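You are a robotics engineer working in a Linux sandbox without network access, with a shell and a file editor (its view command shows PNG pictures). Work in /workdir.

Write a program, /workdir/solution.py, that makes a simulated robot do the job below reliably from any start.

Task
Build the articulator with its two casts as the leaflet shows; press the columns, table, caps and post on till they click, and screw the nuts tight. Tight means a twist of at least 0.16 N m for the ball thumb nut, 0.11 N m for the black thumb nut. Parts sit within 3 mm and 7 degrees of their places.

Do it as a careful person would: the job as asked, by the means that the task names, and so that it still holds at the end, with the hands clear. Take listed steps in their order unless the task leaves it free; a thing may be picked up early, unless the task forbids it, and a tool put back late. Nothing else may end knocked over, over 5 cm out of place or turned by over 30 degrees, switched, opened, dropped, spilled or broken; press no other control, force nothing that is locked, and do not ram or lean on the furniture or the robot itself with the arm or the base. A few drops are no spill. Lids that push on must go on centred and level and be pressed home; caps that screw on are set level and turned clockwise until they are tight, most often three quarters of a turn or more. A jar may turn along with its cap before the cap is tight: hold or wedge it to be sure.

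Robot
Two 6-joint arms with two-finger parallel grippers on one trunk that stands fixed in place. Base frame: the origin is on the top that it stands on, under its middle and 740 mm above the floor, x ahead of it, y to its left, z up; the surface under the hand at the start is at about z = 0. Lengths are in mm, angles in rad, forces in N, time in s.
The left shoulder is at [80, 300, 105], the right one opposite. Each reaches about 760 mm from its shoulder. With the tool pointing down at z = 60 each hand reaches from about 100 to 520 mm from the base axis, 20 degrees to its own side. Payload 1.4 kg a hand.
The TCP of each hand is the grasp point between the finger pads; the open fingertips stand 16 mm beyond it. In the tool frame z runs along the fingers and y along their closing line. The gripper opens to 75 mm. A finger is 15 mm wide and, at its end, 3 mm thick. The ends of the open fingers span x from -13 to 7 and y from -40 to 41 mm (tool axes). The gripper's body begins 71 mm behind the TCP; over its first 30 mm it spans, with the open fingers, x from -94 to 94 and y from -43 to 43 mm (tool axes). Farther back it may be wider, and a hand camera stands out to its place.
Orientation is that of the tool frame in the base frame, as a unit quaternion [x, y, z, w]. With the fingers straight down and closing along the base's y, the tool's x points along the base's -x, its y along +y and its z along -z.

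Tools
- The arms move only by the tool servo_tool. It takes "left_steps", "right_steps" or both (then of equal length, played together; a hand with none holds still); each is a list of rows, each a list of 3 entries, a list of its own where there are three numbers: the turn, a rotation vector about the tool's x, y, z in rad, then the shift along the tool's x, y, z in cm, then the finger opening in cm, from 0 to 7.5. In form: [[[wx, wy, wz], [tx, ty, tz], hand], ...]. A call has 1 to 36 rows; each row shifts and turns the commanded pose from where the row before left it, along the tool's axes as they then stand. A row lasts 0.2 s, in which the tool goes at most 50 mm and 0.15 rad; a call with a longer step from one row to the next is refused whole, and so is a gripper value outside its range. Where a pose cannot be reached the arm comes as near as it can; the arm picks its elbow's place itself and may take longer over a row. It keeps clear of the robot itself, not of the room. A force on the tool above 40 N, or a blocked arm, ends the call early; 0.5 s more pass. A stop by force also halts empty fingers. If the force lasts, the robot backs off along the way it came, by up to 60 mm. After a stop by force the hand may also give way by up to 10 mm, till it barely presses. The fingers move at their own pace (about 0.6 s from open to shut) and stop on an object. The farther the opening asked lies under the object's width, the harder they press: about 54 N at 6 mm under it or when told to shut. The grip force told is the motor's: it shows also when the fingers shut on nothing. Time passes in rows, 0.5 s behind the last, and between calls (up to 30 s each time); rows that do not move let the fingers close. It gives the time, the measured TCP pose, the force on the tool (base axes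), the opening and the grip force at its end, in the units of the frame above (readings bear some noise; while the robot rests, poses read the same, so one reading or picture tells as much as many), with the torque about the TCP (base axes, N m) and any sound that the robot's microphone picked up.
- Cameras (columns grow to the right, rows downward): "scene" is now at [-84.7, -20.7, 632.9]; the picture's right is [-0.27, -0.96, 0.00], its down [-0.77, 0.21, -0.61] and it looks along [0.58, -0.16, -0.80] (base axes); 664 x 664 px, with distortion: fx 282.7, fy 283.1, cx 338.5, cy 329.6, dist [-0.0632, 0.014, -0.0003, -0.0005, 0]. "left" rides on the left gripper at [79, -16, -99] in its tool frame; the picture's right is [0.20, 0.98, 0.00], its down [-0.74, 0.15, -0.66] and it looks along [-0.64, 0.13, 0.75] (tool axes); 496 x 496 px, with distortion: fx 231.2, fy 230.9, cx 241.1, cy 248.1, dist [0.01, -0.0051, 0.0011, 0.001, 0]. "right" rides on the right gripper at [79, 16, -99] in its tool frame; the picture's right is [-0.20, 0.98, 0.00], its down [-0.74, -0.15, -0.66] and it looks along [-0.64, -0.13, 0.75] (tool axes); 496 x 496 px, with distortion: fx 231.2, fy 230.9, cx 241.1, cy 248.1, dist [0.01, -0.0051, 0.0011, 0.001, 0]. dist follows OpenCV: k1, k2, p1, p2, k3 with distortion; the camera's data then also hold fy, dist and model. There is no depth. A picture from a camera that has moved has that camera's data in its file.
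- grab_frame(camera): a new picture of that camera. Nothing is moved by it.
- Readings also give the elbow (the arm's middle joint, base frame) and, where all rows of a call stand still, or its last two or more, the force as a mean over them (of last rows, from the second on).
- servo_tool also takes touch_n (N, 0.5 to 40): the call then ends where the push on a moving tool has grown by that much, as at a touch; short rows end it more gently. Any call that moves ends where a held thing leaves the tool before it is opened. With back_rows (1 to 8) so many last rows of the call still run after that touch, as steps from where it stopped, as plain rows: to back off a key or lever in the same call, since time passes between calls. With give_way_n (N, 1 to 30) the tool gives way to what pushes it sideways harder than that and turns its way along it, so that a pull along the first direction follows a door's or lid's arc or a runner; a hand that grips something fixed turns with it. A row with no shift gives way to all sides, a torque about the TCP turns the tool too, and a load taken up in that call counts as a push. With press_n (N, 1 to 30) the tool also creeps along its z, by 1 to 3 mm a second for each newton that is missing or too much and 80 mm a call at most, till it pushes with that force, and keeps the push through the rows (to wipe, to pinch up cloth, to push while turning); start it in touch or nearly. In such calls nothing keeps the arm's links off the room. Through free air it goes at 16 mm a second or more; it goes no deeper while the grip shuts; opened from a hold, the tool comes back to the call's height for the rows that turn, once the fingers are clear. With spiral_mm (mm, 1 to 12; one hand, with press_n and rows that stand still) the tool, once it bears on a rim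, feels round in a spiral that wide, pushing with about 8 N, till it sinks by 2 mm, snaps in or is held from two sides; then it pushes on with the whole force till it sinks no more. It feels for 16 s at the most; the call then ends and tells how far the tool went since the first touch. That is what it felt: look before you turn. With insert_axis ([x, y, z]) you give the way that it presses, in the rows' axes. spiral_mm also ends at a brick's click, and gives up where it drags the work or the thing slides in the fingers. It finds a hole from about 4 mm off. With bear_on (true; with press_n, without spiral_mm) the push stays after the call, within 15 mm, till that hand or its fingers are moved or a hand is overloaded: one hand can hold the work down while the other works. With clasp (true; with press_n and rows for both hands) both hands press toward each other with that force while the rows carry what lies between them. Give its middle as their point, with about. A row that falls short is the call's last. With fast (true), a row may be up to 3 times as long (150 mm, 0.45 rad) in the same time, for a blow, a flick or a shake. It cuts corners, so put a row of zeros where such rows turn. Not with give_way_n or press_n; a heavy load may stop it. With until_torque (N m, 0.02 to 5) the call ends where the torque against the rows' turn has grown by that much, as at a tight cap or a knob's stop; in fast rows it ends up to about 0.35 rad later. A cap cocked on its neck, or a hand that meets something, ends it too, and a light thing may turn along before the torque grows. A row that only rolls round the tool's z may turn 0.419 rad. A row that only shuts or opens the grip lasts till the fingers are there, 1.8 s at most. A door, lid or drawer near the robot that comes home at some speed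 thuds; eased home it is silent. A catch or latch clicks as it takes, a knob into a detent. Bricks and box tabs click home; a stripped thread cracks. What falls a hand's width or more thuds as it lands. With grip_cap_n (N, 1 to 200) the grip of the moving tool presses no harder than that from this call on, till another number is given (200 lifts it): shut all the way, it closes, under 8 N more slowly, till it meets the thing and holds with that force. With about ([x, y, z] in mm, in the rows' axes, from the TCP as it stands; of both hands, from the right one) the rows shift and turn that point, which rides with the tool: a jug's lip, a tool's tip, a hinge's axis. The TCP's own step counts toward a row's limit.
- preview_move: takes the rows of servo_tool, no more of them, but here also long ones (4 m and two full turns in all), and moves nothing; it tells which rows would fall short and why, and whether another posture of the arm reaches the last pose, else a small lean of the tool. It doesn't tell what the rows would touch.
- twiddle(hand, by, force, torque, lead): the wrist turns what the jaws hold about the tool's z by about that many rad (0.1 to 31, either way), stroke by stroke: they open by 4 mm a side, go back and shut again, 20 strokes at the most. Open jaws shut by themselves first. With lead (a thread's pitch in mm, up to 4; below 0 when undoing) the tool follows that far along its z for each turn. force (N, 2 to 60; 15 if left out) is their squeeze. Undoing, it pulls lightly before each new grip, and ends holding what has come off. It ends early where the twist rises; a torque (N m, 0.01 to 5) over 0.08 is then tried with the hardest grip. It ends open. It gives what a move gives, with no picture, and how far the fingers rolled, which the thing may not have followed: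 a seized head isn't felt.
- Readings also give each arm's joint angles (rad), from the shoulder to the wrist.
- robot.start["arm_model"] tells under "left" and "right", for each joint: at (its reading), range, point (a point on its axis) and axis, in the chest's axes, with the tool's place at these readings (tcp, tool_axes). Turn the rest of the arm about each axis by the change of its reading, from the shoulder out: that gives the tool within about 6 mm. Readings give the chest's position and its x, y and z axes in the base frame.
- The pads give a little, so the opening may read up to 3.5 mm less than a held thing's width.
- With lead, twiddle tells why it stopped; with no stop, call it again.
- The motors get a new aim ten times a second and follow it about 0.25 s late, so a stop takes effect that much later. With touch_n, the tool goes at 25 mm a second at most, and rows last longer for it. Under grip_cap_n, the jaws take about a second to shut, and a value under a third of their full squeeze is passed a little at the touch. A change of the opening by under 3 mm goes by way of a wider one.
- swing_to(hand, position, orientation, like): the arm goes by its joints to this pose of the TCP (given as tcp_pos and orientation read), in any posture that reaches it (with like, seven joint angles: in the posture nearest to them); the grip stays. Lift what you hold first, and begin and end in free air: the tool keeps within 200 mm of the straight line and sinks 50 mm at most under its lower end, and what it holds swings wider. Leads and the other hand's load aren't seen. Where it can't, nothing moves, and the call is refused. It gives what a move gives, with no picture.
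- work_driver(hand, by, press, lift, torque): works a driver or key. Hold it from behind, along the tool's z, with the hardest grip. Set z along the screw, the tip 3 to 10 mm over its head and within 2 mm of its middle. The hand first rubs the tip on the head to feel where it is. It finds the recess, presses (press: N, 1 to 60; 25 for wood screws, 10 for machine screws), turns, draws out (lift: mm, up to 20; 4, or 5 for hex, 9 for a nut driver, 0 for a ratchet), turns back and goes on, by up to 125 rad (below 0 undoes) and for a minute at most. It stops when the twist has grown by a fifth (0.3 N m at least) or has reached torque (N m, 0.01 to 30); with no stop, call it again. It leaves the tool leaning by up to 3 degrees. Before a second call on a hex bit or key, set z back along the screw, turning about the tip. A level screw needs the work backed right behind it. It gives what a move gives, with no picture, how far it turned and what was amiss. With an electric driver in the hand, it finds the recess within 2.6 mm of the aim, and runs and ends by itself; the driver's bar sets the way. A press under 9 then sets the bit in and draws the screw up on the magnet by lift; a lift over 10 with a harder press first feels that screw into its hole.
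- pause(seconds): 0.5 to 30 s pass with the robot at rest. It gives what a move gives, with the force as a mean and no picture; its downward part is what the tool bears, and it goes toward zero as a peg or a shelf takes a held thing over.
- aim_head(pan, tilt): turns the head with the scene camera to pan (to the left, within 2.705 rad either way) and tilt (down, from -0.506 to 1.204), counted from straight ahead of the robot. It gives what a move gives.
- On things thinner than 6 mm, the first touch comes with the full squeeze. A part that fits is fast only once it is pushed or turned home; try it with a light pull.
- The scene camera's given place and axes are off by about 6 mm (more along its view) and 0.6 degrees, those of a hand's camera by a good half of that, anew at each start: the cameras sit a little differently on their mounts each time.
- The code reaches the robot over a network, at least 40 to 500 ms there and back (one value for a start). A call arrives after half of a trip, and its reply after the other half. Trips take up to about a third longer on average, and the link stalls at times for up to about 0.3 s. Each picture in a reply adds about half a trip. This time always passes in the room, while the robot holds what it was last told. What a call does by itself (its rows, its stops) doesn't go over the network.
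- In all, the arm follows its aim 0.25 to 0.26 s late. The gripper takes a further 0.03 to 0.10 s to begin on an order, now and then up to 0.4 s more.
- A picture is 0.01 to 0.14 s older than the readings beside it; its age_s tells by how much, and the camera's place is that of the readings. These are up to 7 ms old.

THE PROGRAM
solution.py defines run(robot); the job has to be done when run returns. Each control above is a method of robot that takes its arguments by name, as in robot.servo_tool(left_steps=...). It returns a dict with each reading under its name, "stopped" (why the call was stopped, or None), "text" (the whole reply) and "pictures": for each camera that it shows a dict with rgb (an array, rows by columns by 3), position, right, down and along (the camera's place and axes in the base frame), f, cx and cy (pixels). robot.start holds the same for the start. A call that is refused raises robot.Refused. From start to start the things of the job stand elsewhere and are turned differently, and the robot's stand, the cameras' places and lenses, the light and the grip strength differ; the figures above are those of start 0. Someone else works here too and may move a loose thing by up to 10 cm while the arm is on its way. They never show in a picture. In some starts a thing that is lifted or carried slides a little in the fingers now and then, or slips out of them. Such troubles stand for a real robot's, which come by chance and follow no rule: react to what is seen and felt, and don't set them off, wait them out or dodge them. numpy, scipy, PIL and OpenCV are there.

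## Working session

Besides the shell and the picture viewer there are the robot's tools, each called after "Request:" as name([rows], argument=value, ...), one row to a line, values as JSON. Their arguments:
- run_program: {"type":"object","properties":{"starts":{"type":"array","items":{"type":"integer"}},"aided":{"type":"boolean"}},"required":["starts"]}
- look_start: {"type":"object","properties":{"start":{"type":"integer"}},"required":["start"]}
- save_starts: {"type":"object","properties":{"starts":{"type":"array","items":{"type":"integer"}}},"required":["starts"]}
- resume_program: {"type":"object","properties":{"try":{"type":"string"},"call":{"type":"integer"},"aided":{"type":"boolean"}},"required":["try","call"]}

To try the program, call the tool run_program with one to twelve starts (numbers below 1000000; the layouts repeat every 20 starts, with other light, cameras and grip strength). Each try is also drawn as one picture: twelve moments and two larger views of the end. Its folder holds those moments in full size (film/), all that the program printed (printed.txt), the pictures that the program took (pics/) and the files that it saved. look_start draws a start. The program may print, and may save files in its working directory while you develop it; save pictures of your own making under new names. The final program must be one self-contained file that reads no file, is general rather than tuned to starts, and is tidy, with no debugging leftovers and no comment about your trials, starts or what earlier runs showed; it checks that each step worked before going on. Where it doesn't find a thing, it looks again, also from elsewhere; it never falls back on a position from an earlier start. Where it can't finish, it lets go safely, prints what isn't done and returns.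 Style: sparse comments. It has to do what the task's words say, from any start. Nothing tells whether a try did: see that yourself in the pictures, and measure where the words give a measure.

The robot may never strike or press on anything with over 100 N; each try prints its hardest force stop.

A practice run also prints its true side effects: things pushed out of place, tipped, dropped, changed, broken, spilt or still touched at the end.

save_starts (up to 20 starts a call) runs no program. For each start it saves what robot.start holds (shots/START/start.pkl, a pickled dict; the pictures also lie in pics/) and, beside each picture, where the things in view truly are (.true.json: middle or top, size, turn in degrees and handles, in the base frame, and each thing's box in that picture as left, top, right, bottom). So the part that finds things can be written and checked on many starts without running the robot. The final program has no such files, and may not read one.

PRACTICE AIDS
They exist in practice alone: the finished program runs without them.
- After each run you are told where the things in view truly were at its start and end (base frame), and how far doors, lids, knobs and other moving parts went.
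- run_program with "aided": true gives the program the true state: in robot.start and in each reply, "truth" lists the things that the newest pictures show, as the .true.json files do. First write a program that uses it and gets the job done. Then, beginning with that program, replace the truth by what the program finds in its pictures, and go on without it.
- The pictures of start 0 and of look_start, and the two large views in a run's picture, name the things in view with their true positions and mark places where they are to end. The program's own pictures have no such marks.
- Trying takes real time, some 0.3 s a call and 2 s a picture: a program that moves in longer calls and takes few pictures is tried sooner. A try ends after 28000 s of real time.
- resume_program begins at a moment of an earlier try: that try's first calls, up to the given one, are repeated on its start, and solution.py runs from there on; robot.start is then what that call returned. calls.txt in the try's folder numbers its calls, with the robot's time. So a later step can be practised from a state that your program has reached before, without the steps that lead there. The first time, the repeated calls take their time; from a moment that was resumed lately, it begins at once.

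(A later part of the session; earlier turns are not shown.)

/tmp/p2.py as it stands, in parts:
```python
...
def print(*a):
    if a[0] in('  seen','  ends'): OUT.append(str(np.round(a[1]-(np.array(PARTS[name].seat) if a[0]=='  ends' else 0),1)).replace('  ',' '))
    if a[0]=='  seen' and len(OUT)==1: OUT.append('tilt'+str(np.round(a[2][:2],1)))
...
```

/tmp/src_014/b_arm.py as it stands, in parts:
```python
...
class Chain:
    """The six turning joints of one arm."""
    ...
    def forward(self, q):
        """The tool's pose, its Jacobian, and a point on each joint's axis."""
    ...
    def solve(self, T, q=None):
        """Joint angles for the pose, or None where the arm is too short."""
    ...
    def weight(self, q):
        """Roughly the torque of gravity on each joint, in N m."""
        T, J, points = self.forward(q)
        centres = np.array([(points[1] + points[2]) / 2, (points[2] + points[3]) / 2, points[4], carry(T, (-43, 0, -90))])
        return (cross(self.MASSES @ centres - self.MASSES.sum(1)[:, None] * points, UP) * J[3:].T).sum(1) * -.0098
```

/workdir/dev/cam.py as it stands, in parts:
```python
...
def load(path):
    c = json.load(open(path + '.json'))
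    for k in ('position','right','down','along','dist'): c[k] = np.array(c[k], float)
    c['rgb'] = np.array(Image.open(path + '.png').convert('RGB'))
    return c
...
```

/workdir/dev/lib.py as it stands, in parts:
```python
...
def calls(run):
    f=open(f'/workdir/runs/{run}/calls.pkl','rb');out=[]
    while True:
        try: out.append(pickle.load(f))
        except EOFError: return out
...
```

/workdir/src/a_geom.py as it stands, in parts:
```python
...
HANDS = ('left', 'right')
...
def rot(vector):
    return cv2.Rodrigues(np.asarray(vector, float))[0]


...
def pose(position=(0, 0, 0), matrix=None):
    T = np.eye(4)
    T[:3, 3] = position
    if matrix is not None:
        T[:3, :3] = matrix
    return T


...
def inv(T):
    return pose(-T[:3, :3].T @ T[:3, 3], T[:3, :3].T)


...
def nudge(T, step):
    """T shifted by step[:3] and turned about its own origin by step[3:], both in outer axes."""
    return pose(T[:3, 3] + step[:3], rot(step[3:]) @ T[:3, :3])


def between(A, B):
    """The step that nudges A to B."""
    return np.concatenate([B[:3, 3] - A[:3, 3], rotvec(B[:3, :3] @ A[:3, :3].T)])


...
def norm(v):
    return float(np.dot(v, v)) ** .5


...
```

```bash
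cd /workdir; cat > /tmp/sv.py <<'E'
exec(open('/workdir/dev/lib.py').read())
def rd(r,h): return pose(r[h+'_tcp_pos'],Rotation.from_quat(r[h+'_orientation']).as_matrix())
D=[]
for run in ['016_start20','016_start21','016_start22','016_start23','014_start4']:
    C=calls(run);st=C[0];ch={h:Chain(st['arm_model'][h],np.array(st['chest position'])) for h in HANDS};last=st
    for n,(name,k,r) in enumerate(C[1:],1):
        if name!='servo_tool' or r is None: continue
        h='left' if 'left_steps' in k else 'right';T=rd(last,h)
        for w,t,g in k[h+'_steps']: T=T@pose(np.array(t)*10,rot(w))
        def tau(r):
            q=np.array(r[h+'_joint angles'])[Chain.JOINTS];q2=ch[h].solve(rd(r,h),q);q=q if q2 is None else q2
            J=ch[h].forward(q)[1].copy();J[:3]/=1000
            return q,J.T@np.r_[r[h+'_force'],r[h+'_moment']]
        q0,t0=tau(last);q1,t1=tau(r);qc=ch[h].solve(T,q1)
        if qc is not None: D.append(dict(run=run,n=n,h=h,q0=q0,q1=q1,qc=qc,t0=t0,t1=t1,e=between(T,rd(r,h)),F0=np.array(last[h+'_force']),F1=np.array(r[h+'_force']),stop=r['stopped'],k={a:b for a,b in k.items() if 'steps' not in a},rows=len(k[h+'_steps']),g=k[h+'_steps'][-1][2],text=r['text']))
        last=r
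pickle.dump(D,open('/tmp/D.pkl','wb'))
for d in D:
    if d['run']=='016_start20' and d['n']<88 and d['h']=='left': print(d['n'],d['rows'],'e',d['e'][:3].round(1),'dq',(1000*(d['qc']-d['q1'])).round(0),'tau',d['t1'].round(2),'move',(d['qc']-d['q0']).round(2)[:4],*d['k'])
E
python3 /tmp/sv.py | sed -E 's/  +/ /g' | tail -42
```

```text
1 4 e [-1. -0.2 -0.4] dq [-1. 1. -3. -2. -1. -0.] tau [ 0.1 -0.42 -1.67 -1.36 -0.04 -0.04] move [-0. -0.25 -0. 0. ]
3 4 e [-0.6 -0.1 -1. ] dq [ 3. 4. -7. 4. 6. 5.] tau [-0.04 -0.42 -0.65 -0.2 -0.02 -0.04] move [-0.35 -0.33 0.23 -0.04]
11 12 e [ 3.9 -1.5 0.6] dq [ 8. -5. 9. 5. 2. 6.] tau [ 0.08 0.71 1.98 1.38 0.03 -0.14] move [ 1.36 0.49 -0.38 0.19]
13 5 e [-2.4 2.3 0.3] dq [ 1. -4. 4. -18. -3. -5.] tau [-0.17 -0.21 -1.55 -1.05 0.06 0.06] move [-0.35 -0.45 0.5 -0.04]
15 7 e [ 0.4 -2.5 -0.6] dq [-7. 1. -2. -0. 3. -6.] tau [ 0.26 0.46 0.73 0.33 -0.13 0.1 ] move [-1. -0.04 -0.11 -0.15]
19 26 e [1.3 1.1 2. ] dq [ 0. 5. -1. 4. -10. -1.] tau [-0.16 1.2 2.71 2.07 -0.11 0.36] move [ 0.86 0.66 -0.43 0.06]
21 5 e [-1. 1.5 0.6] dq [ 1. 8. -10. 2. -1. 5.] tau [-0.14 -0.65 -0.5 -0.04 0.16 0.01] move [ 0. -0. 0.23 -0.22]
23 2 e [-0.3 0.2 0.3] dq [-1. -2. 4. -6. -1. 4.] tau [-0.2 -0.79 -1.55 -0.98 0.25 -0.18] move [ 0. 0.01 0.01 -0.02]
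24 1 e [-0.3 0.2 -1.3] dq [ 1. 1. -6. 5. 2. 1.] tau [ 0.24 -1.68 -2.4 -1.21 0.06 -0.19] move [ 0. -0. 0. -0.] grip_cap_n
25 2 e [ 0.8 -0.1 -3. ] dq [ 0. -4. -6. 11. -2. -3.] tau [ 0.08 0.92 0.46 -0.18 -0.06 -0.01] move [-0. -0.01 -0.04 0.05]
26 11 e [-0.7 -1. 3.2] dq [ -1. -3. 18. -13. 4. 2.] tau [ 0.19 1.47 2.75 2.15 0.12 -0.34] move [ 0.38 0.14 -0.38 0.24]
28 5 e [ 0.5 0. -1.1] dq [ 1. -4. 2. -1. 1. -2.] tau [ 0.37 -0.84 -2.12 -1.78 -0.3 0.27] move [-0. -0.01 0.1 -0.08]
30 10 e [-0.6 -0.4 3.5] dq [-0. 6. 4. -5. 3. -2.] tau [-0.15 -2.44 -2.84 -1.07 -0.14 0.19] move [ 0. -0.01 0.11 -0.1 ] touch_n
31 10 e [ 4.1 -4.3 -3.1] dq [ -0. 7. -25. 44. -3. 0.] tau [ 0.12 1.12 1.67 1.07 0.15 -0.25] move [-0. 0.03 -0.29 0.25]
33 24 e [-3.7 5.2 5.1] dq [ 7. -2. 29. -51. -7. 9.] tau [-0.44 0.78 2.06 1.35 0.15 -0. ] move [-0.65 -0.58 0.86 -0.66]
35 5 e [-0.3 1. -0. ] dq [-2. 2. -3. 1. -8. 7.] tau [-0.26 -0.92 -0.87 -0.16 0.15 -0.02] move [ 0.01 0.03 0.2 -0.25]
37 2 e [-0. 0.2 0.2] dq [ 0. -0. 2. -2. -2. -3.] tau [ 0.16 -0.27 -0.33 -0.09 0. -0.05] move [-0. 0. 0.01 -0.02]
38 1 e [ 0.2 0.3 -0.7] dq [ 1. -3. 1. 0. 1. 1.] tau [-0.07 -0.12 0.69 0.7 0.06 0.02] move [-0. -0. 0. -0.] grip_cap_n
39 2 e [-0.4 0.3 -1.4] dq [ 2. 0. -6. 5. 2. -1.] tau [ 0.23 1.1 0.45 -0.31 -0.09 0.01] move [-0. -0.01 -0.05 0.06]
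40 32 e [-2.3 -1. -1.6] dq [-5. -5. 4. -4. 0. 7.] tau [-0.25 -1.21 -2.5 -2.22 0.06 -0.12] move [ 0.87 0.61 -1. 0.39]
42 4 e [1.3 0.8 0.3] dq [ 3. -8. 16. -15. -2. -3.] tau [ 0.2 -0.79 -2.5 -2.32 -0.05 -0.06] move [-0. -0.04 0.13 -0.11]
44 11 e [-0.5 -0.3 4.3] dq [-1. 11. -4. 4. -1. -3.] tau [ 0.01 -2.57 -3.01 -1.51 0. -0. ] move [ 0. -0.03 0.15 -0.14] touch_n
45 9 e [ 0.8 -1.2 -2. ] dq [ 0. 8. -24. 26. -0. 3.] tau [-0.05 1.27 3.35 3.11 0.02 0.03] move [ 0. 0.02 -0.26 0.23]
47 27 e [-2.9 -0.9 0.1] dq [-2. 6. -4. -8. -3. 3.] tau [-0.28 -0.16 -1.24 -0.93 0.18 -0.06] move [-1.45 -0.77 0.64 0.32]
64 8 e [1.5 2.8 0.2] dq [10. -2. 3. -3. 2. 3.] tau [ 0.25 -0.46 -2.2 -1.65 -0.12 0.15] move [ 0.83 0.37 0.18 -0.39]
66 4 e [ 0.6 -0.6 0.8] dq [-0. -0. 3. -1. 0. -1.] tau [-0.21 0.16 1.47 1.22 0.04 -0.1 ] move [ 0.01 0.03 0.1 -0.14]
68 3 e [0.1 0.7 0.9] dq [ 1. 3. 0. -2. -2. -1.] tau [-0.02 -0.52 -0.59 -0.18 0. -0. ] move [ 0. 0.01 0.02 -0.02]
69 1 e [ 0.5 -0.4 -0.1] dq [ 0. -2. 2. 1. 2. 2.] tau [-0.44 0.35 1.88 1.45 0.2 -0.14] move [ 0. 0. 0. -0.] grip_cap_n
70 2 e [ 0.7 -0.4 -2.9] dq [ -1. -10. 1. 4. -3. -3.] tau [-0.18 0.94 1.23 0.45 0.09 -0.03] move [-0. -0.02 -0.04 0.06]
71 11 e [-0.8 1. 1.2] dq [ -2. 10. -11. 4. -5. -5.] tau [-0.11 -0.43 -2.09 -2.29 0.05 0.01] move [ 0.5 0.37 -1. 0.61]
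73 4 e [-0.3 -0.8 -0.3] dq [ -2. -10. 16. -11. -1. -1.] tau [-0.04 -0.92 -2.19 -1.96 0.04 -0.03] move [-0. -0.02 0.09 -0.07]
75 7 e [1.3 0.6 2.8] dq [ 2. 6. 0. 1. -3. 3.] tau [-0.33 0.46 1.87 1.91 0.15 -0.03] move [-0. -0.03 0.09 -0.07] touch_n
77 7 e [ 3. -5.7 -1.6] dq [-0. -6. 1. 24. 4. 2.] tau [-0.46 1.19 2.55 2.32 0.16 -0.01] move [-0. 0.05 -0.24 0.18]
79 18 e [ 0.9 -1.2 0.5] dq [ 0. -1. 2. 6. 1. 9.] tau [-0.41 -0.43 -1.95 -2.05 0.06 0.26] move [-0.11 -0.2 0.29 0.03]
81 4 e [-5.6 6.6 4. ] dq [ 5. 19. -11. -25. 11. 3.] tau [-0.03 -4.06 -3.9 -1.36 -0.36 0.2 ] move [ 0. 0.03 0.13 -0.08]
83 5 e [-6.4 6.6 7.4] dq [ 2. 19. 2. -38. 10. -0.] tau [-1.06 -7.93 -4.1 1. -0.05 -0.17] move [ 0.01 0.02 0.02 -0.05]
84 17 e [ 5.7 -1.6 2.5] dq [ -9. -13. 20. 3. -48. -27.] tau [ 1.55 -8.98 -4.78 0.96 0.22 0.27] move [ 0.21 0.04 -0.05 -0.01] fast grip_cap_n
85 18 e [ 9.6 6.1 -17.8] dq [ 9. -35. -10. 15. -46. 32.] tau [-1.76 -1.1 -2.46 -1.91 0.86 0.23] move [-0.21 -0.03 0.06 -0.03] fast
87 17 e [13.5 22.4 1. ] dq [ 214. -11. 43. -84. -105. 2563.] tau [ 0.02 0.76 1.54 1.14 0.18 -0.23] move [ 0.21 -0.02 0.05 -0.05] fast grip_cap_n
```

```bash
cd /workdir; cat > /tmp/sv2.py <<'E'
exec(open('/workdir/dev/lib.py').read())
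D=pickle.load(open('/tmp/D.pkl','rb'))
prev={};P=[]
for d in D:
    p=prev.get((d['run'],d['h']));prev[d['run'],d['h']]=d
    if p and not d['stop'] and not p['stop'] and not d['k'] and norm(d['F1'])<9: P.append((p,d))
print(len(P))
for p,d in P:
    if norm(p['e'][:2])>4 and not p['k']: print(p['run'][-2:],p['h'][0],p['n'],d['n'],'e1',p['e'][:3].round(1),'e2',d['e'][:3].round(1),'F',p['F1'],'q',p['q1'][1:5].round(2),'qc',p['qc'][3].round(2),'reach' in p['text'], [l[:70] for l in p['text'].split('\n') if l.strip() and not l.startswith(('left_', 'right_', 'chest', 'head', 'time'))])
st=calls('016_start20')[0];print(st['arm_model']['left']['range'])
E
python3 /tmp/sv2.py | sed -E 's/  +/ /g' | cut -c1-230
```

```text
1143
20 l 11 13 e1 [ 3.9 -1.5 0.6] e2 [-2.4 2.3 0.3] F [-3.4 5.6 -4.2] q [0.34 1.21 1.48 1.56] qc 1.48 False ["left joints allow a turn about the tool's z of: [2.443, -1.745]"]
20 r 10 16 e1 [-4.1 -1.5 0.8] e2 [-0.4 1.8 -0. ] F [-3.2 2.6 -4.9] q [-0.15 1.6 1.31 1.58] qc 1.3 False ["right joints allow a turn about the tool's z of: [2.094, -2.094]"]
20 l 31 33 e1 [ 4.1 -4.3 -3.1] e2 [-3.7 5.2 5.1] F [-3.3 4.4 -3.9] q [0.64 0.92 1.45 1.58] qc 1.49 False ["left joints allow a turn about the tool's z of: [0.524, -1.047]"]
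20 l 33 35 e1 [-3.7 5.2 5.1] e2 [-0.3 1. -0. ] F [-4.6 2.3 -2.8] q [0.05 1.76 0.84 1.56] qc 0.79 False ["left joints allow a turn about the tool's z of: [1.92, -2.269]"]
20 l 77 79 e1 [ 3. -5.7 -1.6] e2 [ 0.9 -1.2 0.5] F [-4.8 8.8 -5.1] q [0.62 0.8 1.44 1.59] qc 1.47 False ["left joints allow a turn about the tool's z of: [2.094, -2.094]"]
20 l 93 94 e1 [-15.2 6.8 -3.7] e2 [-4.6 1.2 8.7] F [-5.7 6.6 -5.5] q [0.49 1.04 1.47 1.59] qc 1.4 False ["left joints allow a turn about the tool's z of: [0.175, -0.175]"]
20 l 94 98 e1 [-4.6 1.2 8.7] e2 [1.1 1.5 3.9] F [0.1 0.3 0.5] q [-0.13 1.54 1.36 1.6 ] qc 1.3 False ["left joints allow a turn about the tool's z of: [2.094, -2.094]"]
20 l 114 116 e1 [ -6.9 -40.6 46.6] e2 [18.5 -8.3 39.6] F [ 7.1 -1. 30.9] q [0.52 1.52 1.3 0.98] qc 1.28 False ["left joints allow a turn about the tool's z of: [2.793, -1.396]", 'heard: pop']
20 l 116 119 e1 [18.5 -8.3 39.6] e2 [2.5 3.6 2. ] F [ 2.4 1.4 -0.3] q [-0.19 1.52 1.26 1.74] qc 1.3 False ["left joints allow a turn about the tool's z of: [2.094, -2.094]"]
20 l 119 125 e1 [2.5 3.6 2. ] e2 [ 2.1 -4.4 2.7] F [-0.3 -0.4 -0.9] q [-0.15 1.6 1.29 1.58] qc 1.3 False ["left joints allow a turn about the tool's z of: [2.094, -2.094]"]
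20 l 125 127 e1 [ 2.1 -4.4 2.7] e2 [-2.5 1. 0.1] F [-3.7 4.7 -4.3] q [0.4 1.26 1.37 1.58] qc 1.37 False ["left joints allow a turn about the tool's z of: [2.443, -1.745]"]
20 l 131 133 e1 [ 4. 0.9 -0.1] e2 [-3.5 -2.3 1.9] F [-6.6 5.3 -6.6] q [0.35 1.19 1.46 1.6 ] qc 1.49 False ["left joints allow a turn about the tool's z of: [2.269, -1.92]"]
20 r 130 134 e1 [-3.7 -1.7 1.8] e2 [ 2.2 0.3 -0.8] F [-0.7 -0.3 -2.1] q [-0.15 1.59 1.32 1.58] qc 1.3 False ["right joints allow a turn about the tool's z of: [2.094, -2.094]"]
20 l 133 137 e1 [-3.5 -2.3 1.9] e2 [ 3.7 0.8 -0.5] F [2.8 2.8 2.4] q [-0.15 1.59 1.33 1.59] qc 1.3 False ["left joints allow a turn about the tool's z of: [2.094, -2.094]"]
20 l 157 159 e1 [ 4.4 -2.9 -1.7] e2 [-7.3 2.5 2. ] F [-6.8 5.2 -8.3] q [0.54 0.6 1.41 1.58] qc 1.44 False ["left joints allow a turn about the tool's z of: [2.269, -1.745]"]
20 l 159 161 e1 [-7.3 2.5 2. ] e2 [-2.3 1.3 -2. ] F [ 4. -5.7 0.9] q [0.39 1.29 1.38 1.58] qc 1.36 False ["left joints allow a turn about the tool's z of: [2.443, -1.745]"]
20 l 216 218 e1 [ 3.4 -2.1 -0.7] e2 [ 1.8 -1.3 0.6] F [ 1.9 -0.4 1.8] q [-0.12 1.88 1.28 1.59] qc 1.3 False ["left joints allow a turn about the tool's z of: [2.443, -1.92]"]
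21 r 8 10 e1 [-3.3 -3.1 2.3] e2 [ 0.7 1. -2.8] F [ 0.2 -0.2 -0.8] q [-0.06 1.67 1.49 1.56] qc 1.48 False ["right joints allow a turn about the tool's z of: [1.92, -2.443]"]
21 r 48 50 e1 [ 4. -0.5 -1.2] e2 [-0. 0.4 1.2] F [2. 5. 0.9] q [0.65 1.19 1.26 1.54] qc 1.26 False ["right joints allow a turn about the tool's z of: [2.618, -1.571]"]
21 r 236 238 e1 [-0.4 -4.3 0.2] e2 [ 0.2 1.7 -1.2] F [2.2 1.8 0.9] q [-0.35 2.26 0.63 1.6 ] qc 0.62 False ["right joints allow a turn about the tool's z of: [2.094, -2.269]"]
21 r 465 467 e1 [-4.1 -2.2 0.7] e2 [ 0.7 -0.4 -0.1] F [-1.7 -2.1 -3.7] q [-0.43 1.9 1.07 1.53] qc 1.06 False ["right joints allow a turn about the tool's z of: [2.269, -2.269]"]
22 l 3 11 e1 [-4. 1.2 -4.8] e2 [ 0. -2.1 1.3] F [3.4 1.4 2.5] q [-0.17 1.63 1.29 1.57] qc 1.3 False ["left joints allow a turn about the tool's z of: [2.094, -2.094]"]
22 l 13 15 e1 [3.9 3.7 2.4] e2 [-4.5 -3.7 -5.7] F [ 2.5 -1.7 2.7] q [-0.07 1.68 1.5 1.57] qc 1.49 False ["left joints allow a turn about the tool's z of: [2.094, -1.745]"]
22 l 15 19 e1 [-4.5 -3.7 -5.7] e2 [1.3 0.8 4.4] F [-0.2 -0.8 -2.5] q [-0.16 1.63 1.3 1.58] qc 1.3 False ["left joints allow a turn about the tool's z of: [2.094, -2.094]"]
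22 r 49 51 e1 [ 3.4 -2.3 0.5] e2 [0.2 0.9 0.5] F [2.3 7.1 1.2] q [0.65 1.19 1.27 1.54] qc 1.26 False ["right joints allow a turn about the tool's z of: [2.618, -1.571]"]
22 l 48 65 e1 [5.2 0.4 0.3] e2 [-1.4 -0.2 0.7] F [4.1 1.2 3.7] q [-0.13 1.58 1.3 1.58] qc 1.3 False ["left joints allow a turn about the tool's z of: [2.094, -2.094]"]
22 r 81 83 e1 [ 4.3 -2.9 0.7] e2 [ 1.3 -0.7 0.6] F [3. 4.2 2.2] q [0.29 1.27 1.47 1.55] qc 1.47 False ["right joints allow a turn about the tool's z of: [0.698, -0.349]"]
22 l 129 131 e1 [-0.5 4.2 2.8] e2 [ 0.6 -0.6 -0.7] F [-1. -1.2 2.8] q [-0.1 2.34 0.39 1.72] qc 0.38 False ["left joints allow a turn about the tool's z of: [2.269, -1.92]"]
22 r 395 397 e1 [ 3.2 -3.6 -2.7] e2 [2.8 1.4 4.2] F [ 4.9 11.4 1.4] q [0.8 0.9 1.1 1.54] qc 1.12 False ["right joints allow a turn about the tool's z of: [2.094, -2.094]"]
22 r 402 404 e1 [-3.9 1.4 2. ] e2 [ 0.6 -0.7 -1.2] F [5.5 2. 2.1] q [0. 1.52 1.3 1.53] qc 1.29 False ["right joints allow a turn about the tool's z of: [2.094, -2.094]"]
22 l 554 556 e1 [ 1.7 -3.6 4.5] e2 [-1.2 2.9 1.9] F [ 0.9 -2.1 0.9] q [0.46 1.6 1.24 1.41] qc 1.23 False ["left joints allow a turn about the tool's z of: [2.967, -1.222]"]
23 r 18 50 e1 [-4.5 -0.2 0.1] e2 [ 3.2 -1.6 2.2] F [ 3. -0.1 3.3] q [-0.16 1.61 1.31 1.59] qc 1.3 False ["right joints allow a turn about the tool's z of: [2.094, -2.094]"]
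23 r 220 221 e1 [-133.3 23.1 161.4] e2 [-2.5 2.2 -0.9] F [-0.2 -0.5 -4.9] q [-0.69 1.28 1.43 1.58] qc 1.4 True ['right hand out of reach, approached as far as the arm can: row 27 (row', "right joints allow a turn about the tool's 
23 r 229 238 e1 [ 0.3 4.2 -0. ] e2 [ 4.8 -4.7 4.7] F [0.7 0.6 2. ] q [-0.16 1.61 1.29 1.56] qc 1.3 False ["right joints allow a turn about the tool's z of: [2.094, -2.094]"]
23 r 238 240 e1 [ 4.8 -4.7 4.7] e2 [ 4.4 -6.7 37.2] F [ 1. -0.9 -0.7] q [-0.58 2.47 1.19 1.85] qc 1.19 True ['right hand out of reach, approached as far as the arm can: row 21 (row', "right joints allow a turn about the tool's z o
23 r 240 242 e1 [ 4.4 -6.7 37.2] e2 [ 4.4 -6.8 42. ] F [1.4 0.7 2.2] q [-0.58 2.47 1.18 1.85] qc 1.03 True ['right hand out of reach, approached as far as the arm can: row 1 (row ', "right joints allow a turn about the tool's z of
23 r 446 448 e1 [-3.4 -2.3 2.3] e2 [ 0. 0.9 -1. ] F [-0.8 0. 1.7] q [0.23 1.16 1.47 1.41] qc 1.46 False ["right joints allow a turn about the tool's z of: [2.793, -1.396]"]
23 r 579 581 e1 [-4.5 -1.2 -2.6] e2 [-0.2 -0.1 0.1] F [-1.2 0.2 3.7] q [0.49 1.67 0.81 2.21] qc 0.82 False ["right joints allow a turn about the tool's z of: [4.014, -0.175]"]
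23 r 586 587 e1 [ 5.6 18.7 1.1] e2 [-10.1 -12.7 28.5] F [ 3.1 13.5 2.4] q [0.38 1.52 0.87 2.1 ] qc 0.95 False ["right joints allow a turn about the tool's z of: [3.316, -0.698]"]
t4 l 63 65 e1 [ 2.6 -3.3 -4.9] e2 [1. 1.9 1.6] F [-3.8 6.8 -1.9] q [0.9 0.44 1.4 1.58] qc 1.42 False ["left joints allow a turn about the tool's z of: [2.269, -1.92]"]
t4 r 98 100 e1 [ 5.2 -0.3 -0.1] e2 [-0.8 -0.9 0.3] F [-3.1 -4.8 -3.4] q [0.27 1.31 1.47 1.62] qc 1.48 False ["right joints allow a turn about the tool's z of: [0.698, 0.0]"]
t4 r 554 556 e1 [5.9 1.5 1.6] e2 [-0.6 -1.4 -0.9] F [ 3. 11.2 2.9] q [0.85 0.8 1.16 1.6 ] qc 1.15 False ["right joints allow a turn about the tool's z of: [2.094, -2.094]"]
t4 r 577 579 e1 [-4.2 -2.1 3.9] e2 [-0.6 0.4 -0.6] F [3.1 1.5 3.5] q [-0.27 1.82 1.01 1.57] qc 0.98 False ["right joints allow a turn about the tool's z of: [2.094, -2.094]"]
t4 r 724 726 e1 [-4. -1.6 -1.5] e2 [-1.4 0.6 0.9] F [-2.1 -2.9 -2.9] q [-0.04 1.67 1.48 1.6 ] qc 1.49 False ["right joints allow a turn about the tool's z of: [1.745, -2.443]"]
t4 l 844 850 e1 [-3.9 -3.4 1.4] e2 [ 2.3 1. -0.2] F [3.8 0. 4.8] q [-0.16 1.6 1.31 1.58] qc 1.3 False ["left joints allow a turn about the tool's z of: [2.094, -2.094]"]
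[[-2.58309, 3.01942], [-1.53589, 2.05949], [0.0, 0.0], [0.03491, 3.05433], [-1.53589, 1.53589], [0.03491, 3.10669], [-2.05949, 2.05949]]
```

```bash
cd /workdir; cat >> /tmp/sv2.py <<'E'
print('-----')
P=[(p,d) for p,d in P if not p['k'] and 'out of' not in p['text']+d['text'] and norm(p['e'][:3])<9 and norm(d['e'][:3])<9]
for lo,hi in((0,3),(3,5),(5,7),(7,9),(9,20)):
    S=[(p,d) for p,d in P if lo<=norm(p['F1'])<hi]
    a=np.array([p['qc']-p['q1'] for p,d in S]);b=np.array([d['qc']-d['q1'] for p,d in S])
    a3=np.array([p['e'][:3] for p,d in S]);b3=np.array([d['e'][:3] for p,d in S])
    print(lo,hi,len(S),'slope joints',((a*b).sum(0)/(a*a).sum(0)).round(2),'xyz',((a3*b3).sum(0)/(a3*a3).sum(0)).round(2),'rms',b3.std(0).round(2))
for run in ['016_start20','016_start21','016_start22','016_start23','014_start4']:
    n=sorted(glob.glob(f'runs/{run}/snap/*'))[4 if run[-2:]=='20' else -8];w=pickle.load(open(n,'rb'))[0]
    for h in HANDS:
        S=[d for d in D if d['run']==run and d['h']==h and not d['k'] and not d['stop'] and d['qc'][3]>1.4]
        print(run,h,'je3',w['joint_errors'][h][0][3].round(3),'sag',w['joint_errors'][h][1][3].round(4),'max read',max([d['q1'][3] for d in S],default=0).round(3),[(d['qc'][3].round(2).item(),int(1000*(d['qc']-d['q1'])[3])) for d in sorted(S,key=lambda d:-d['qc'][3])[:6]])
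E
python3 /tmp/sv2.py | sed -n '/-----/,$p' | sed -E 's/  +/ /g' | cut -c1-230
```

```text
-----
0 3 272 slope joints [-0.2 -0.28 -0.33 -0.33 0. -0.25] xyz [-0.23 -0.31 -0.28] rms [1.36 1.11 1.28]
3 5 329 slope joints [-0.26 -0.28 -0.37 -0.33 0. -0.37] xyz [-0.38 -0.39 -0.27] rms [1.46 1.2 1.27]
5 7 205 slope joints [-0.21 -0.19 -0.26 -0.4 -0.05 -0.37] xyz [-0.33 -0.34 -0.16] rms [1.54 1.25 1.11]
7 9 74 slope joints [-0.27 -0.34 -0.28 -0.36 -0.12 -0.74] xyz [-0.1 -0.27 -0.15] rms [1.21 1.1 1.34]
9 20 53 slope joints [-0.43 -0.32 -0.41 -0.39 0.07 -0.34] xyz [-0.21 -0.31 -0.39] rms [1.85 1.21 1.98]
016_start20 left je3 0.089 sag 0.0065 max read 1.484 [(1.49, 8), (1.49, 43), (1.49, 23), (1.49, 20), (1.49, 16), (1.48, 5)]
016_start20 right je3 -0.005 sag 0.0043 max read 1.49 [(1.5, 11), (1.49, 3), (1.49, 12), (1.48, -2), (1.47, 0), (1.47, 5)]
016_start21 left je3 0.036 sag 0.0058 max read 1.488 [(1.48, -3), (1.48, 21), (1.48, -1), (1.47, -5), (1.43, 14), (1.43, 8)]
016_start21 right je3 0.04 sag 0.008 max read 1.492 [(1.49, 2), (1.49, 8), (1.49, 3), (1.48, 13), (1.48, 2), (1.48, 5)]
016_start22 left je3 -0.023 sag 0.0055 max read 1.507 [(1.52, 10), (1.49, -8), (1.49, 0), (1.49, -14), (1.48, 26), (1.48, 0)]
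016_start22 right je3 0.041 sag 0.0079 max read 1.5 [(1.49, 4), (1.49, 4), (1.49, 16), (1.49, -9), (1.49, 2), (1.49, 0)]
016_start23 left je3 -0.067 sag 0.0038 max read 1.494 [(1.49, 0), (1.49, 4), (1.48, 16), (1.45, 3), (1.44, 9), (1.44, 11)]
016_start23 right je3 -0.016 sag 0.0072 max read 1.494 [(1.5, 0), (1.49, 9), (1.49, 0), (1.49, 0), (1.49, 14), (1.49, -3)]
014_start4 left je3 -0.002 sag 0.0055 max read 1.501 [(1.49, 4), (1.49, 2), (1.49, 0), (1.49, -4), (1.49, -5), (1.49, 4)]
014_start4 right je3 0.021 sag 0.0071 max read 1.501 [(1.5, 4), (1.5, 9), (1.5, 10), (1.5, 10), (1.5, 9), (1.5, 10)]
```

```bash
cd /workdir; cat > /tmp/sv3.py <<'E'
exec(open('/workdir/dev/lib.py').read())
def rd(r,h): return pose(r[h+'_tcp_pos'],Rotation.from_quat(r[h+'_orientation']).as_matrix())
run,h,upto=sys.argv[1],sys.argv[2],int(sys.argv[3])
C=calls(run);T=rd(C[0],h)
for n,(name,k,r) in enumerate(C[1:upto],1):
    if name!='servo_tool' or h+'_steps' not in k: continue
    for w,t,g in k[h+'_steps']: T=T@pose(np.array(t)*10,rot(w))
    e=between(T,rd(r,h));print(n,e[:3].round(1),np.degrees(e[3:]).round(1),'STOP' if r['stopped'] else '',end=' | ')
    if r['stopped']: T=rd(r,h)
E
python3 /tmp/sv3.py 016_start20 left 84 | sed -E 's/  +/ /g'; echo; echo; python3 /tmp/sv3.py 016_start21 right 130 | sed -E 's/  +/ /g'
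```

```text
1 [-1. -0.2 -0.4] [ 0.1 0.2 -0.1] | 3 [-1.2 -0.3 -1. ] [-0.1 0.1 -0.3] | 11 [ 0.9 -2. 1.1] [-0.7 -0.3 -0.2] | 13 [-0.8 0.3 -0.5] [0. 0.5 0.1] | 15 [-0.5 -2.1 -1.6] [-0.3 0.5 -0. ] | 19 [ 0.5 -0.7 0.9] [-0. -0.3 0.2] | 21 [-0.3 0.8 1.4] [ 0. -0.3 -0. ] | 23 [-0.5 0.9 1.8] [ 0.2 -0.2 -0.3] | 24 [-0.8 1.1 0.5] [ 0.1 -0.1 -0.3] | 25 [-0. 1. -2.5] [ 0.2 -0.2 -0.1] | 26 [-1.2 0. -0.3] [ 0. -0.1 -0.3] | 28 [-0.7 0. -1.4] [ 0.1 0.1 -0.1] | 30 [-1.3 -0.3 2.1] [-0.2 0.1 -0. ] | 31 [ 2.9 -4.4 -1. ] [-1.3 -1. -0.1] | 33 [-0.4 0.6 0.1] [-0.4 0.1 0.1] | 35 [-0.8 1.3 0.1] [ 0.2 -0. -0.2] | 37 [-0.8 1.5 0.3] [0.2 0. 0. ] | 38 [-0.6 1.8 -0.4] [0.2 0.1 0. ] | 39 [-1. 2.1 -1.8] [0.1 0.2 0.1] | 40 [-2.3 0.7 -3.5] [ 0.4 0.2 -0.5] | 42 [-1. 1.6 -3.2] [ 0.8 0.3 -0.2] | 44 [-1.6 1.6 1.2] [ 0.2 0.1 -0.1] | 45 [-0.7 0.2 -0.8] [-0.2 -0.3 -0.2] | 47 [-1.9 -0.5 -2.8] [-0.1 0.1 -0.4] | 64 [-2.5 1.4 -2.4] [-0.1 0.2 -0. ] | 66 [-2. 0.8 -1.6] [-0.2 0.1 -0. ] | 68 [-1.9 1.5 -0.7] [-0.1 -0. 0.1] | 69 [-1.4 1.1 -0.8] [-0.2 0. -0. ] | 70 [-0.8 0.8 -3.6] [0. 0.2 0.1] | 71 [-0.9 1.7 -2.2] [-0. -0.1 0.4] | 73 [-1.1 0.9 -2.5] [0.3 0.1 0.3] | 75 [0.1 1.5 0.3] [-0. -0.3 0.3] | 77 [ 2.9 -4.2 -1.3] [-1.1 -0.8 0.1] | 79 [ 3.6 -5.2 -1. ] [-1.3 -1.1 -0.4] | 81 [-1.2 0.5 2.9] [-1. 0. -0.4] | 83 [-7.6 6.8 10.4] [-0.7 1.1 -0.2] | 

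2 [-1.9 1.3 -1.9] [-0.1 0.2 0.1] | 4 [-0.7 -0.4 -2. ] [ 0.1 0.4 -0.3] | 6 [ 1.1 1.5 -0.6] [ 0.1 -0. -0.4] | 8 [-1. -1.4 2.2] [-0. -0. -0.1] | 10 [-0.6 -0.5 -0.5] [ 0.2 0.4 -0.3] | 16 [-0.9 0.5 -0.5] [-0.1 -0.1 0. ] | 18 [-1.9 -1.8 -0.2] [0. 0.3 0. ] | 48 [ 0.4 -1.3 0.2] [-0.1 0. -0.3] | 50 [ 0.3 -0.9 1.4] [ 0.1 -0.1 -0.2] | 52 [ 0.8 -1. 1.7] [-0. -0.3 -0.1] | 53 [ 0.6 -1.2 1.2] [ 0.1 -0. -0.2] | 54 [ 1.1 -0.3 -1.9] [-0. -0.3 -0.1] | 55 [ 0.4 -1.2 1. ] [ 0.2 -0.1 -0.1] | 57 [0.6 0.2 0.7] [ 0.4 -0.1 0.1] | 59 [ 0.1 -0.9 22.7] [ 0.4 -0.3 0. ] STOP | 61 [-2. -0.3 2.5] [-0.2 0.3 -0.3] | 62 [-1.5 -1. 22. ] [-0.4 -0.2 -0.4] STOP | 64 [ 1.3 1. -1.2] [-0.3 0.6 0.3] | 66 [1.4 1.3 2.7] [0.1 0.1 0.5] | 68 [ 1.7 1.2 -1.9] [-0. 0.4 0.3] | 70 [ 3.8 1.9 -0.3] [0. 0.7 0.8] | 87 [1.2 1.6 0.1] [0.3 0.6 0.1] | 89 [ 0.3 0.5 -1.2] [-0.1 0.6 0.2] | 91 [ 2. 0.9 -0.5] [-0.3 0.4 0.3] | 92 [1.6 1. 1.1] [0.1 0.2 0.7] | 93 [ 1.1 -0.5 -1.6] [-0.4 0.9 0.1] | 95 [ 1.1 -0.2 0.5] [-0.1 0.4 0.7] | 96 [ 2.1 1.7 -1.2] [-0.1 0.8 0.2] | 98 [2. 1.7 1.3] [0.5 0.1 0.6] | 99 [ 0.9 1. -0.4] [-0. 0.6 0.3] | 101 [0.4 1.7 1.9] [0.2 0.5 1.1] | 102 [ 2.4 0.2 -1.2] [-0.1 0.8 0.1] | 104 [1.7 1.4 1.7] [0.2 0.5 0.9] | 105 [ 1.8 0.9 -1.6] [-0.3 1. 0.1] | 107 [1.8 0.7 0.6] [-0.1 0.5 0.9] | 108 [ 2. 1.3 -0.9] [-0.2 0.8 0.2] | 110 [1.6 1.7 1.9] [0.1 0.6 0.6] | 111 [ 1.8 1.4 -0.7] [-0.3 0.8 0.3] | 113 [2.2 1. 1.5] [0. 0.2 0.7] | 114 [ 1.8 0.6 -0.5] [-0.1 0.8 0.3] | 116 [2. 0.8 1.3] [0.1 0.5 0.7] | 117 [2.1 0. 0.4] [-0. 0.7 0.3] | 119 [1.4 1.1 3.5] [0.3 0.4 0.7] | 120 [ 1.2 -0.2 -0.3] [-0.2 0.7 0.1] | 122 [1.6 0.5 0.7] [0.1 0.3 1.2] | 123 [ 1.5 -0.2 -0.9] [-0.2 0.8 0. ] | 125 [3.2 1.5 1.4] [0.2 0.4 2.4] | 126 [ 2.1 0.3 -0.3] [0. 0.7 0.4] | 128 [3.6 0. 1.6] [-0.1 0.2 2.9] | 129 [ 2. 0.8 -0.1] [-0.1 0.6 0.3] | 
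```

```bash
cd /workdir; cat > /tmp/sv4.py <<'E'
exec(open('/workdir/dev/lib.py').read())
def rd(r,h): return pose(r[h+'_tcp_pos'],Rotation.from_quat(r[h+'_orientation']).as_matrix())
S=[]
for run in ['016_start21','016_start22','016_start23','014_start4','016_start20']:
    C=calls(run)[:84 if run[-2:]=='20' else 560];st=C[0]
    for h in HANDS:
        ch=Chain(st['arm_model'][h],np.array(st['chest position']));L=[]
        for n,(name,k,r) in enumerate(C[1:],1):
            if name!='servo_tool' or r is None or h+'_steps' not in k: continue
            rows=[pose(np.array(t)*10,rot(w)) for w,t,g in k[h+'_steps']];M=np.eye(4)
            for R in rows: M=M@R
            T=rd(r,h);q=np.array(r[h+'_joint angles'])[Chain.JOINTS];J=ch.forward(q)[1]
            last=np.eye(4)
            for R in rows[-2:]: last=last@R
            dq=np.linalg.solve(J,between(T@inv(last),T))
            L.append(dict(M=M,T=T,J=J,dq=dq,reset=bool(r['stopped']) or 'out of reach' in r['text'],free=not set(k)-{h+'_steps'} and norm(r[h+'_force'])<10,small=norm(M[:3,3])<60,n=n,q=q,w=ch.weight(q)))
        S.append((run,h,rd(st,h),L))
def test(g,ff=np.zeros(6),out=None):
    E=[]
    for run,h,T,L in S:
        for d in L:
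            T=T@d['M'];pred=nudge(T,-d['J']@(ff*np.tanh(d['dq']/.004)));e=between(pred,d['T'])
            if d['reset']: T=d['T'];continue
            if d['free']:
                if d['small'] and norm(e[:3])<7 and norm(d['M'][:3,3])>1:
                    E.append(e)
                    if out is not None: out.append((run,h,np.linalg.solve(d['J'],e),np.tanh(d['dq']/.004),d['M'][2,3]>0))
                T=nudge(T,g*e*min(1,3/norm(e[:3])))
    E=np.array(E);return len(E),np.sqrt((E**2).mean(0))[:3].round(2),np.degrees(np.sqrt((E**2).mean(0))[3:]).round(2)
for g in (0,.1,.2,.3,.5,.7,1): print(g,*test(g))
out=[];test(.2,out=out)
e=np.array([o[2] for o in out]);s=np.array([o[3] for o in out]);ff=-(e*s).sum(0)/(s*s).sum(0);print('ff mrad',ff*1000,'res',1000*e.std(0))
for key in sorted({o[:2] for o in out}):
    e=np.array([o[2] for o in out if o[:2]==key]);s=np.array([o[3] for o in out if o[:2]==key]);print(key,len(e),-1000*(e*s).sum(0)/(s*s).sum(0))
for g in (.1,.2,.3,.5): print('ff',g,*test(g,ff))
E
python3 /tmp/sv4.py
```

```text
0 503 [2.12 1.64 1.87] [0.41 0.42 0.48]
0.1 533 [1.27 1.04 1.4 ] [0.33 0.28 0.27]
0.2 535 [1.1  0.98 1.33] [0.31 0.27 0.25]
0.3 535 [1.01 0.95 1.33] [0.3  0.26 0.24]
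0.5 535 [0.97 0.94 1.36] [0.3  0.25 0.22]
0.7 535 [1.03 0.97 1.39] [0.3  0.25 0.22]
1 533 [1.11 1.04 1.44] [0.31 0.27 0.23]
ff mrad [2.32 2.38 2.69 5.28 6.88 4.73] res [4.37 5.38 7.79 7.96 5.57 4.94]
('014_start4', 'left') 33 [ 0.61 -0.22 -0.73  4.33  4.29  2.97]
('014_start4', 'right') 74 [1.18 2.61 2.3  5.33 8.43 3.68]
('016_start20', 'left') 13 [0.03 5.43 2.77 6.32 5.82 3.27]
('016_start20', 'right') 5 [ 6.09  5.73  3.4   5.89  8.48 -0.1 ]
('016_start21', 'left') 35 [2.36 2.13 1.43 4.1  1.94 5.2 ]
('016_start21', 'right') 102 [2.49 2.42 3.48 5.71 5.33 4.09]
('016_start22', 'left') 40 [1.58 3.8  3.03 5.18 8.3  3.33]
('016_start22', 'right') 95 [1.59 2.86 3.3  4.92 6.19 5.34]
('016_start23', 'left') 46 [1.62 2.26 3.46 5.69 5.04 6.3 ]
('016_start23', 'right') 92 [4.06 1.48 2.63 5.58 9.5  5.77]
ff 0.1 534 [1.28 0.99 1.1 ] [0.27 0.25 0.25]
ff 0.2 535 [1.1  0.9  0.95] [0.24 0.23 0.23]
ff 0.3 535 [1.   0.87 0.89] [0.23 0.22 0.22]
ff 0.5 535 [0.91 0.87 0.87] [0.22 0.21 0.21]
```

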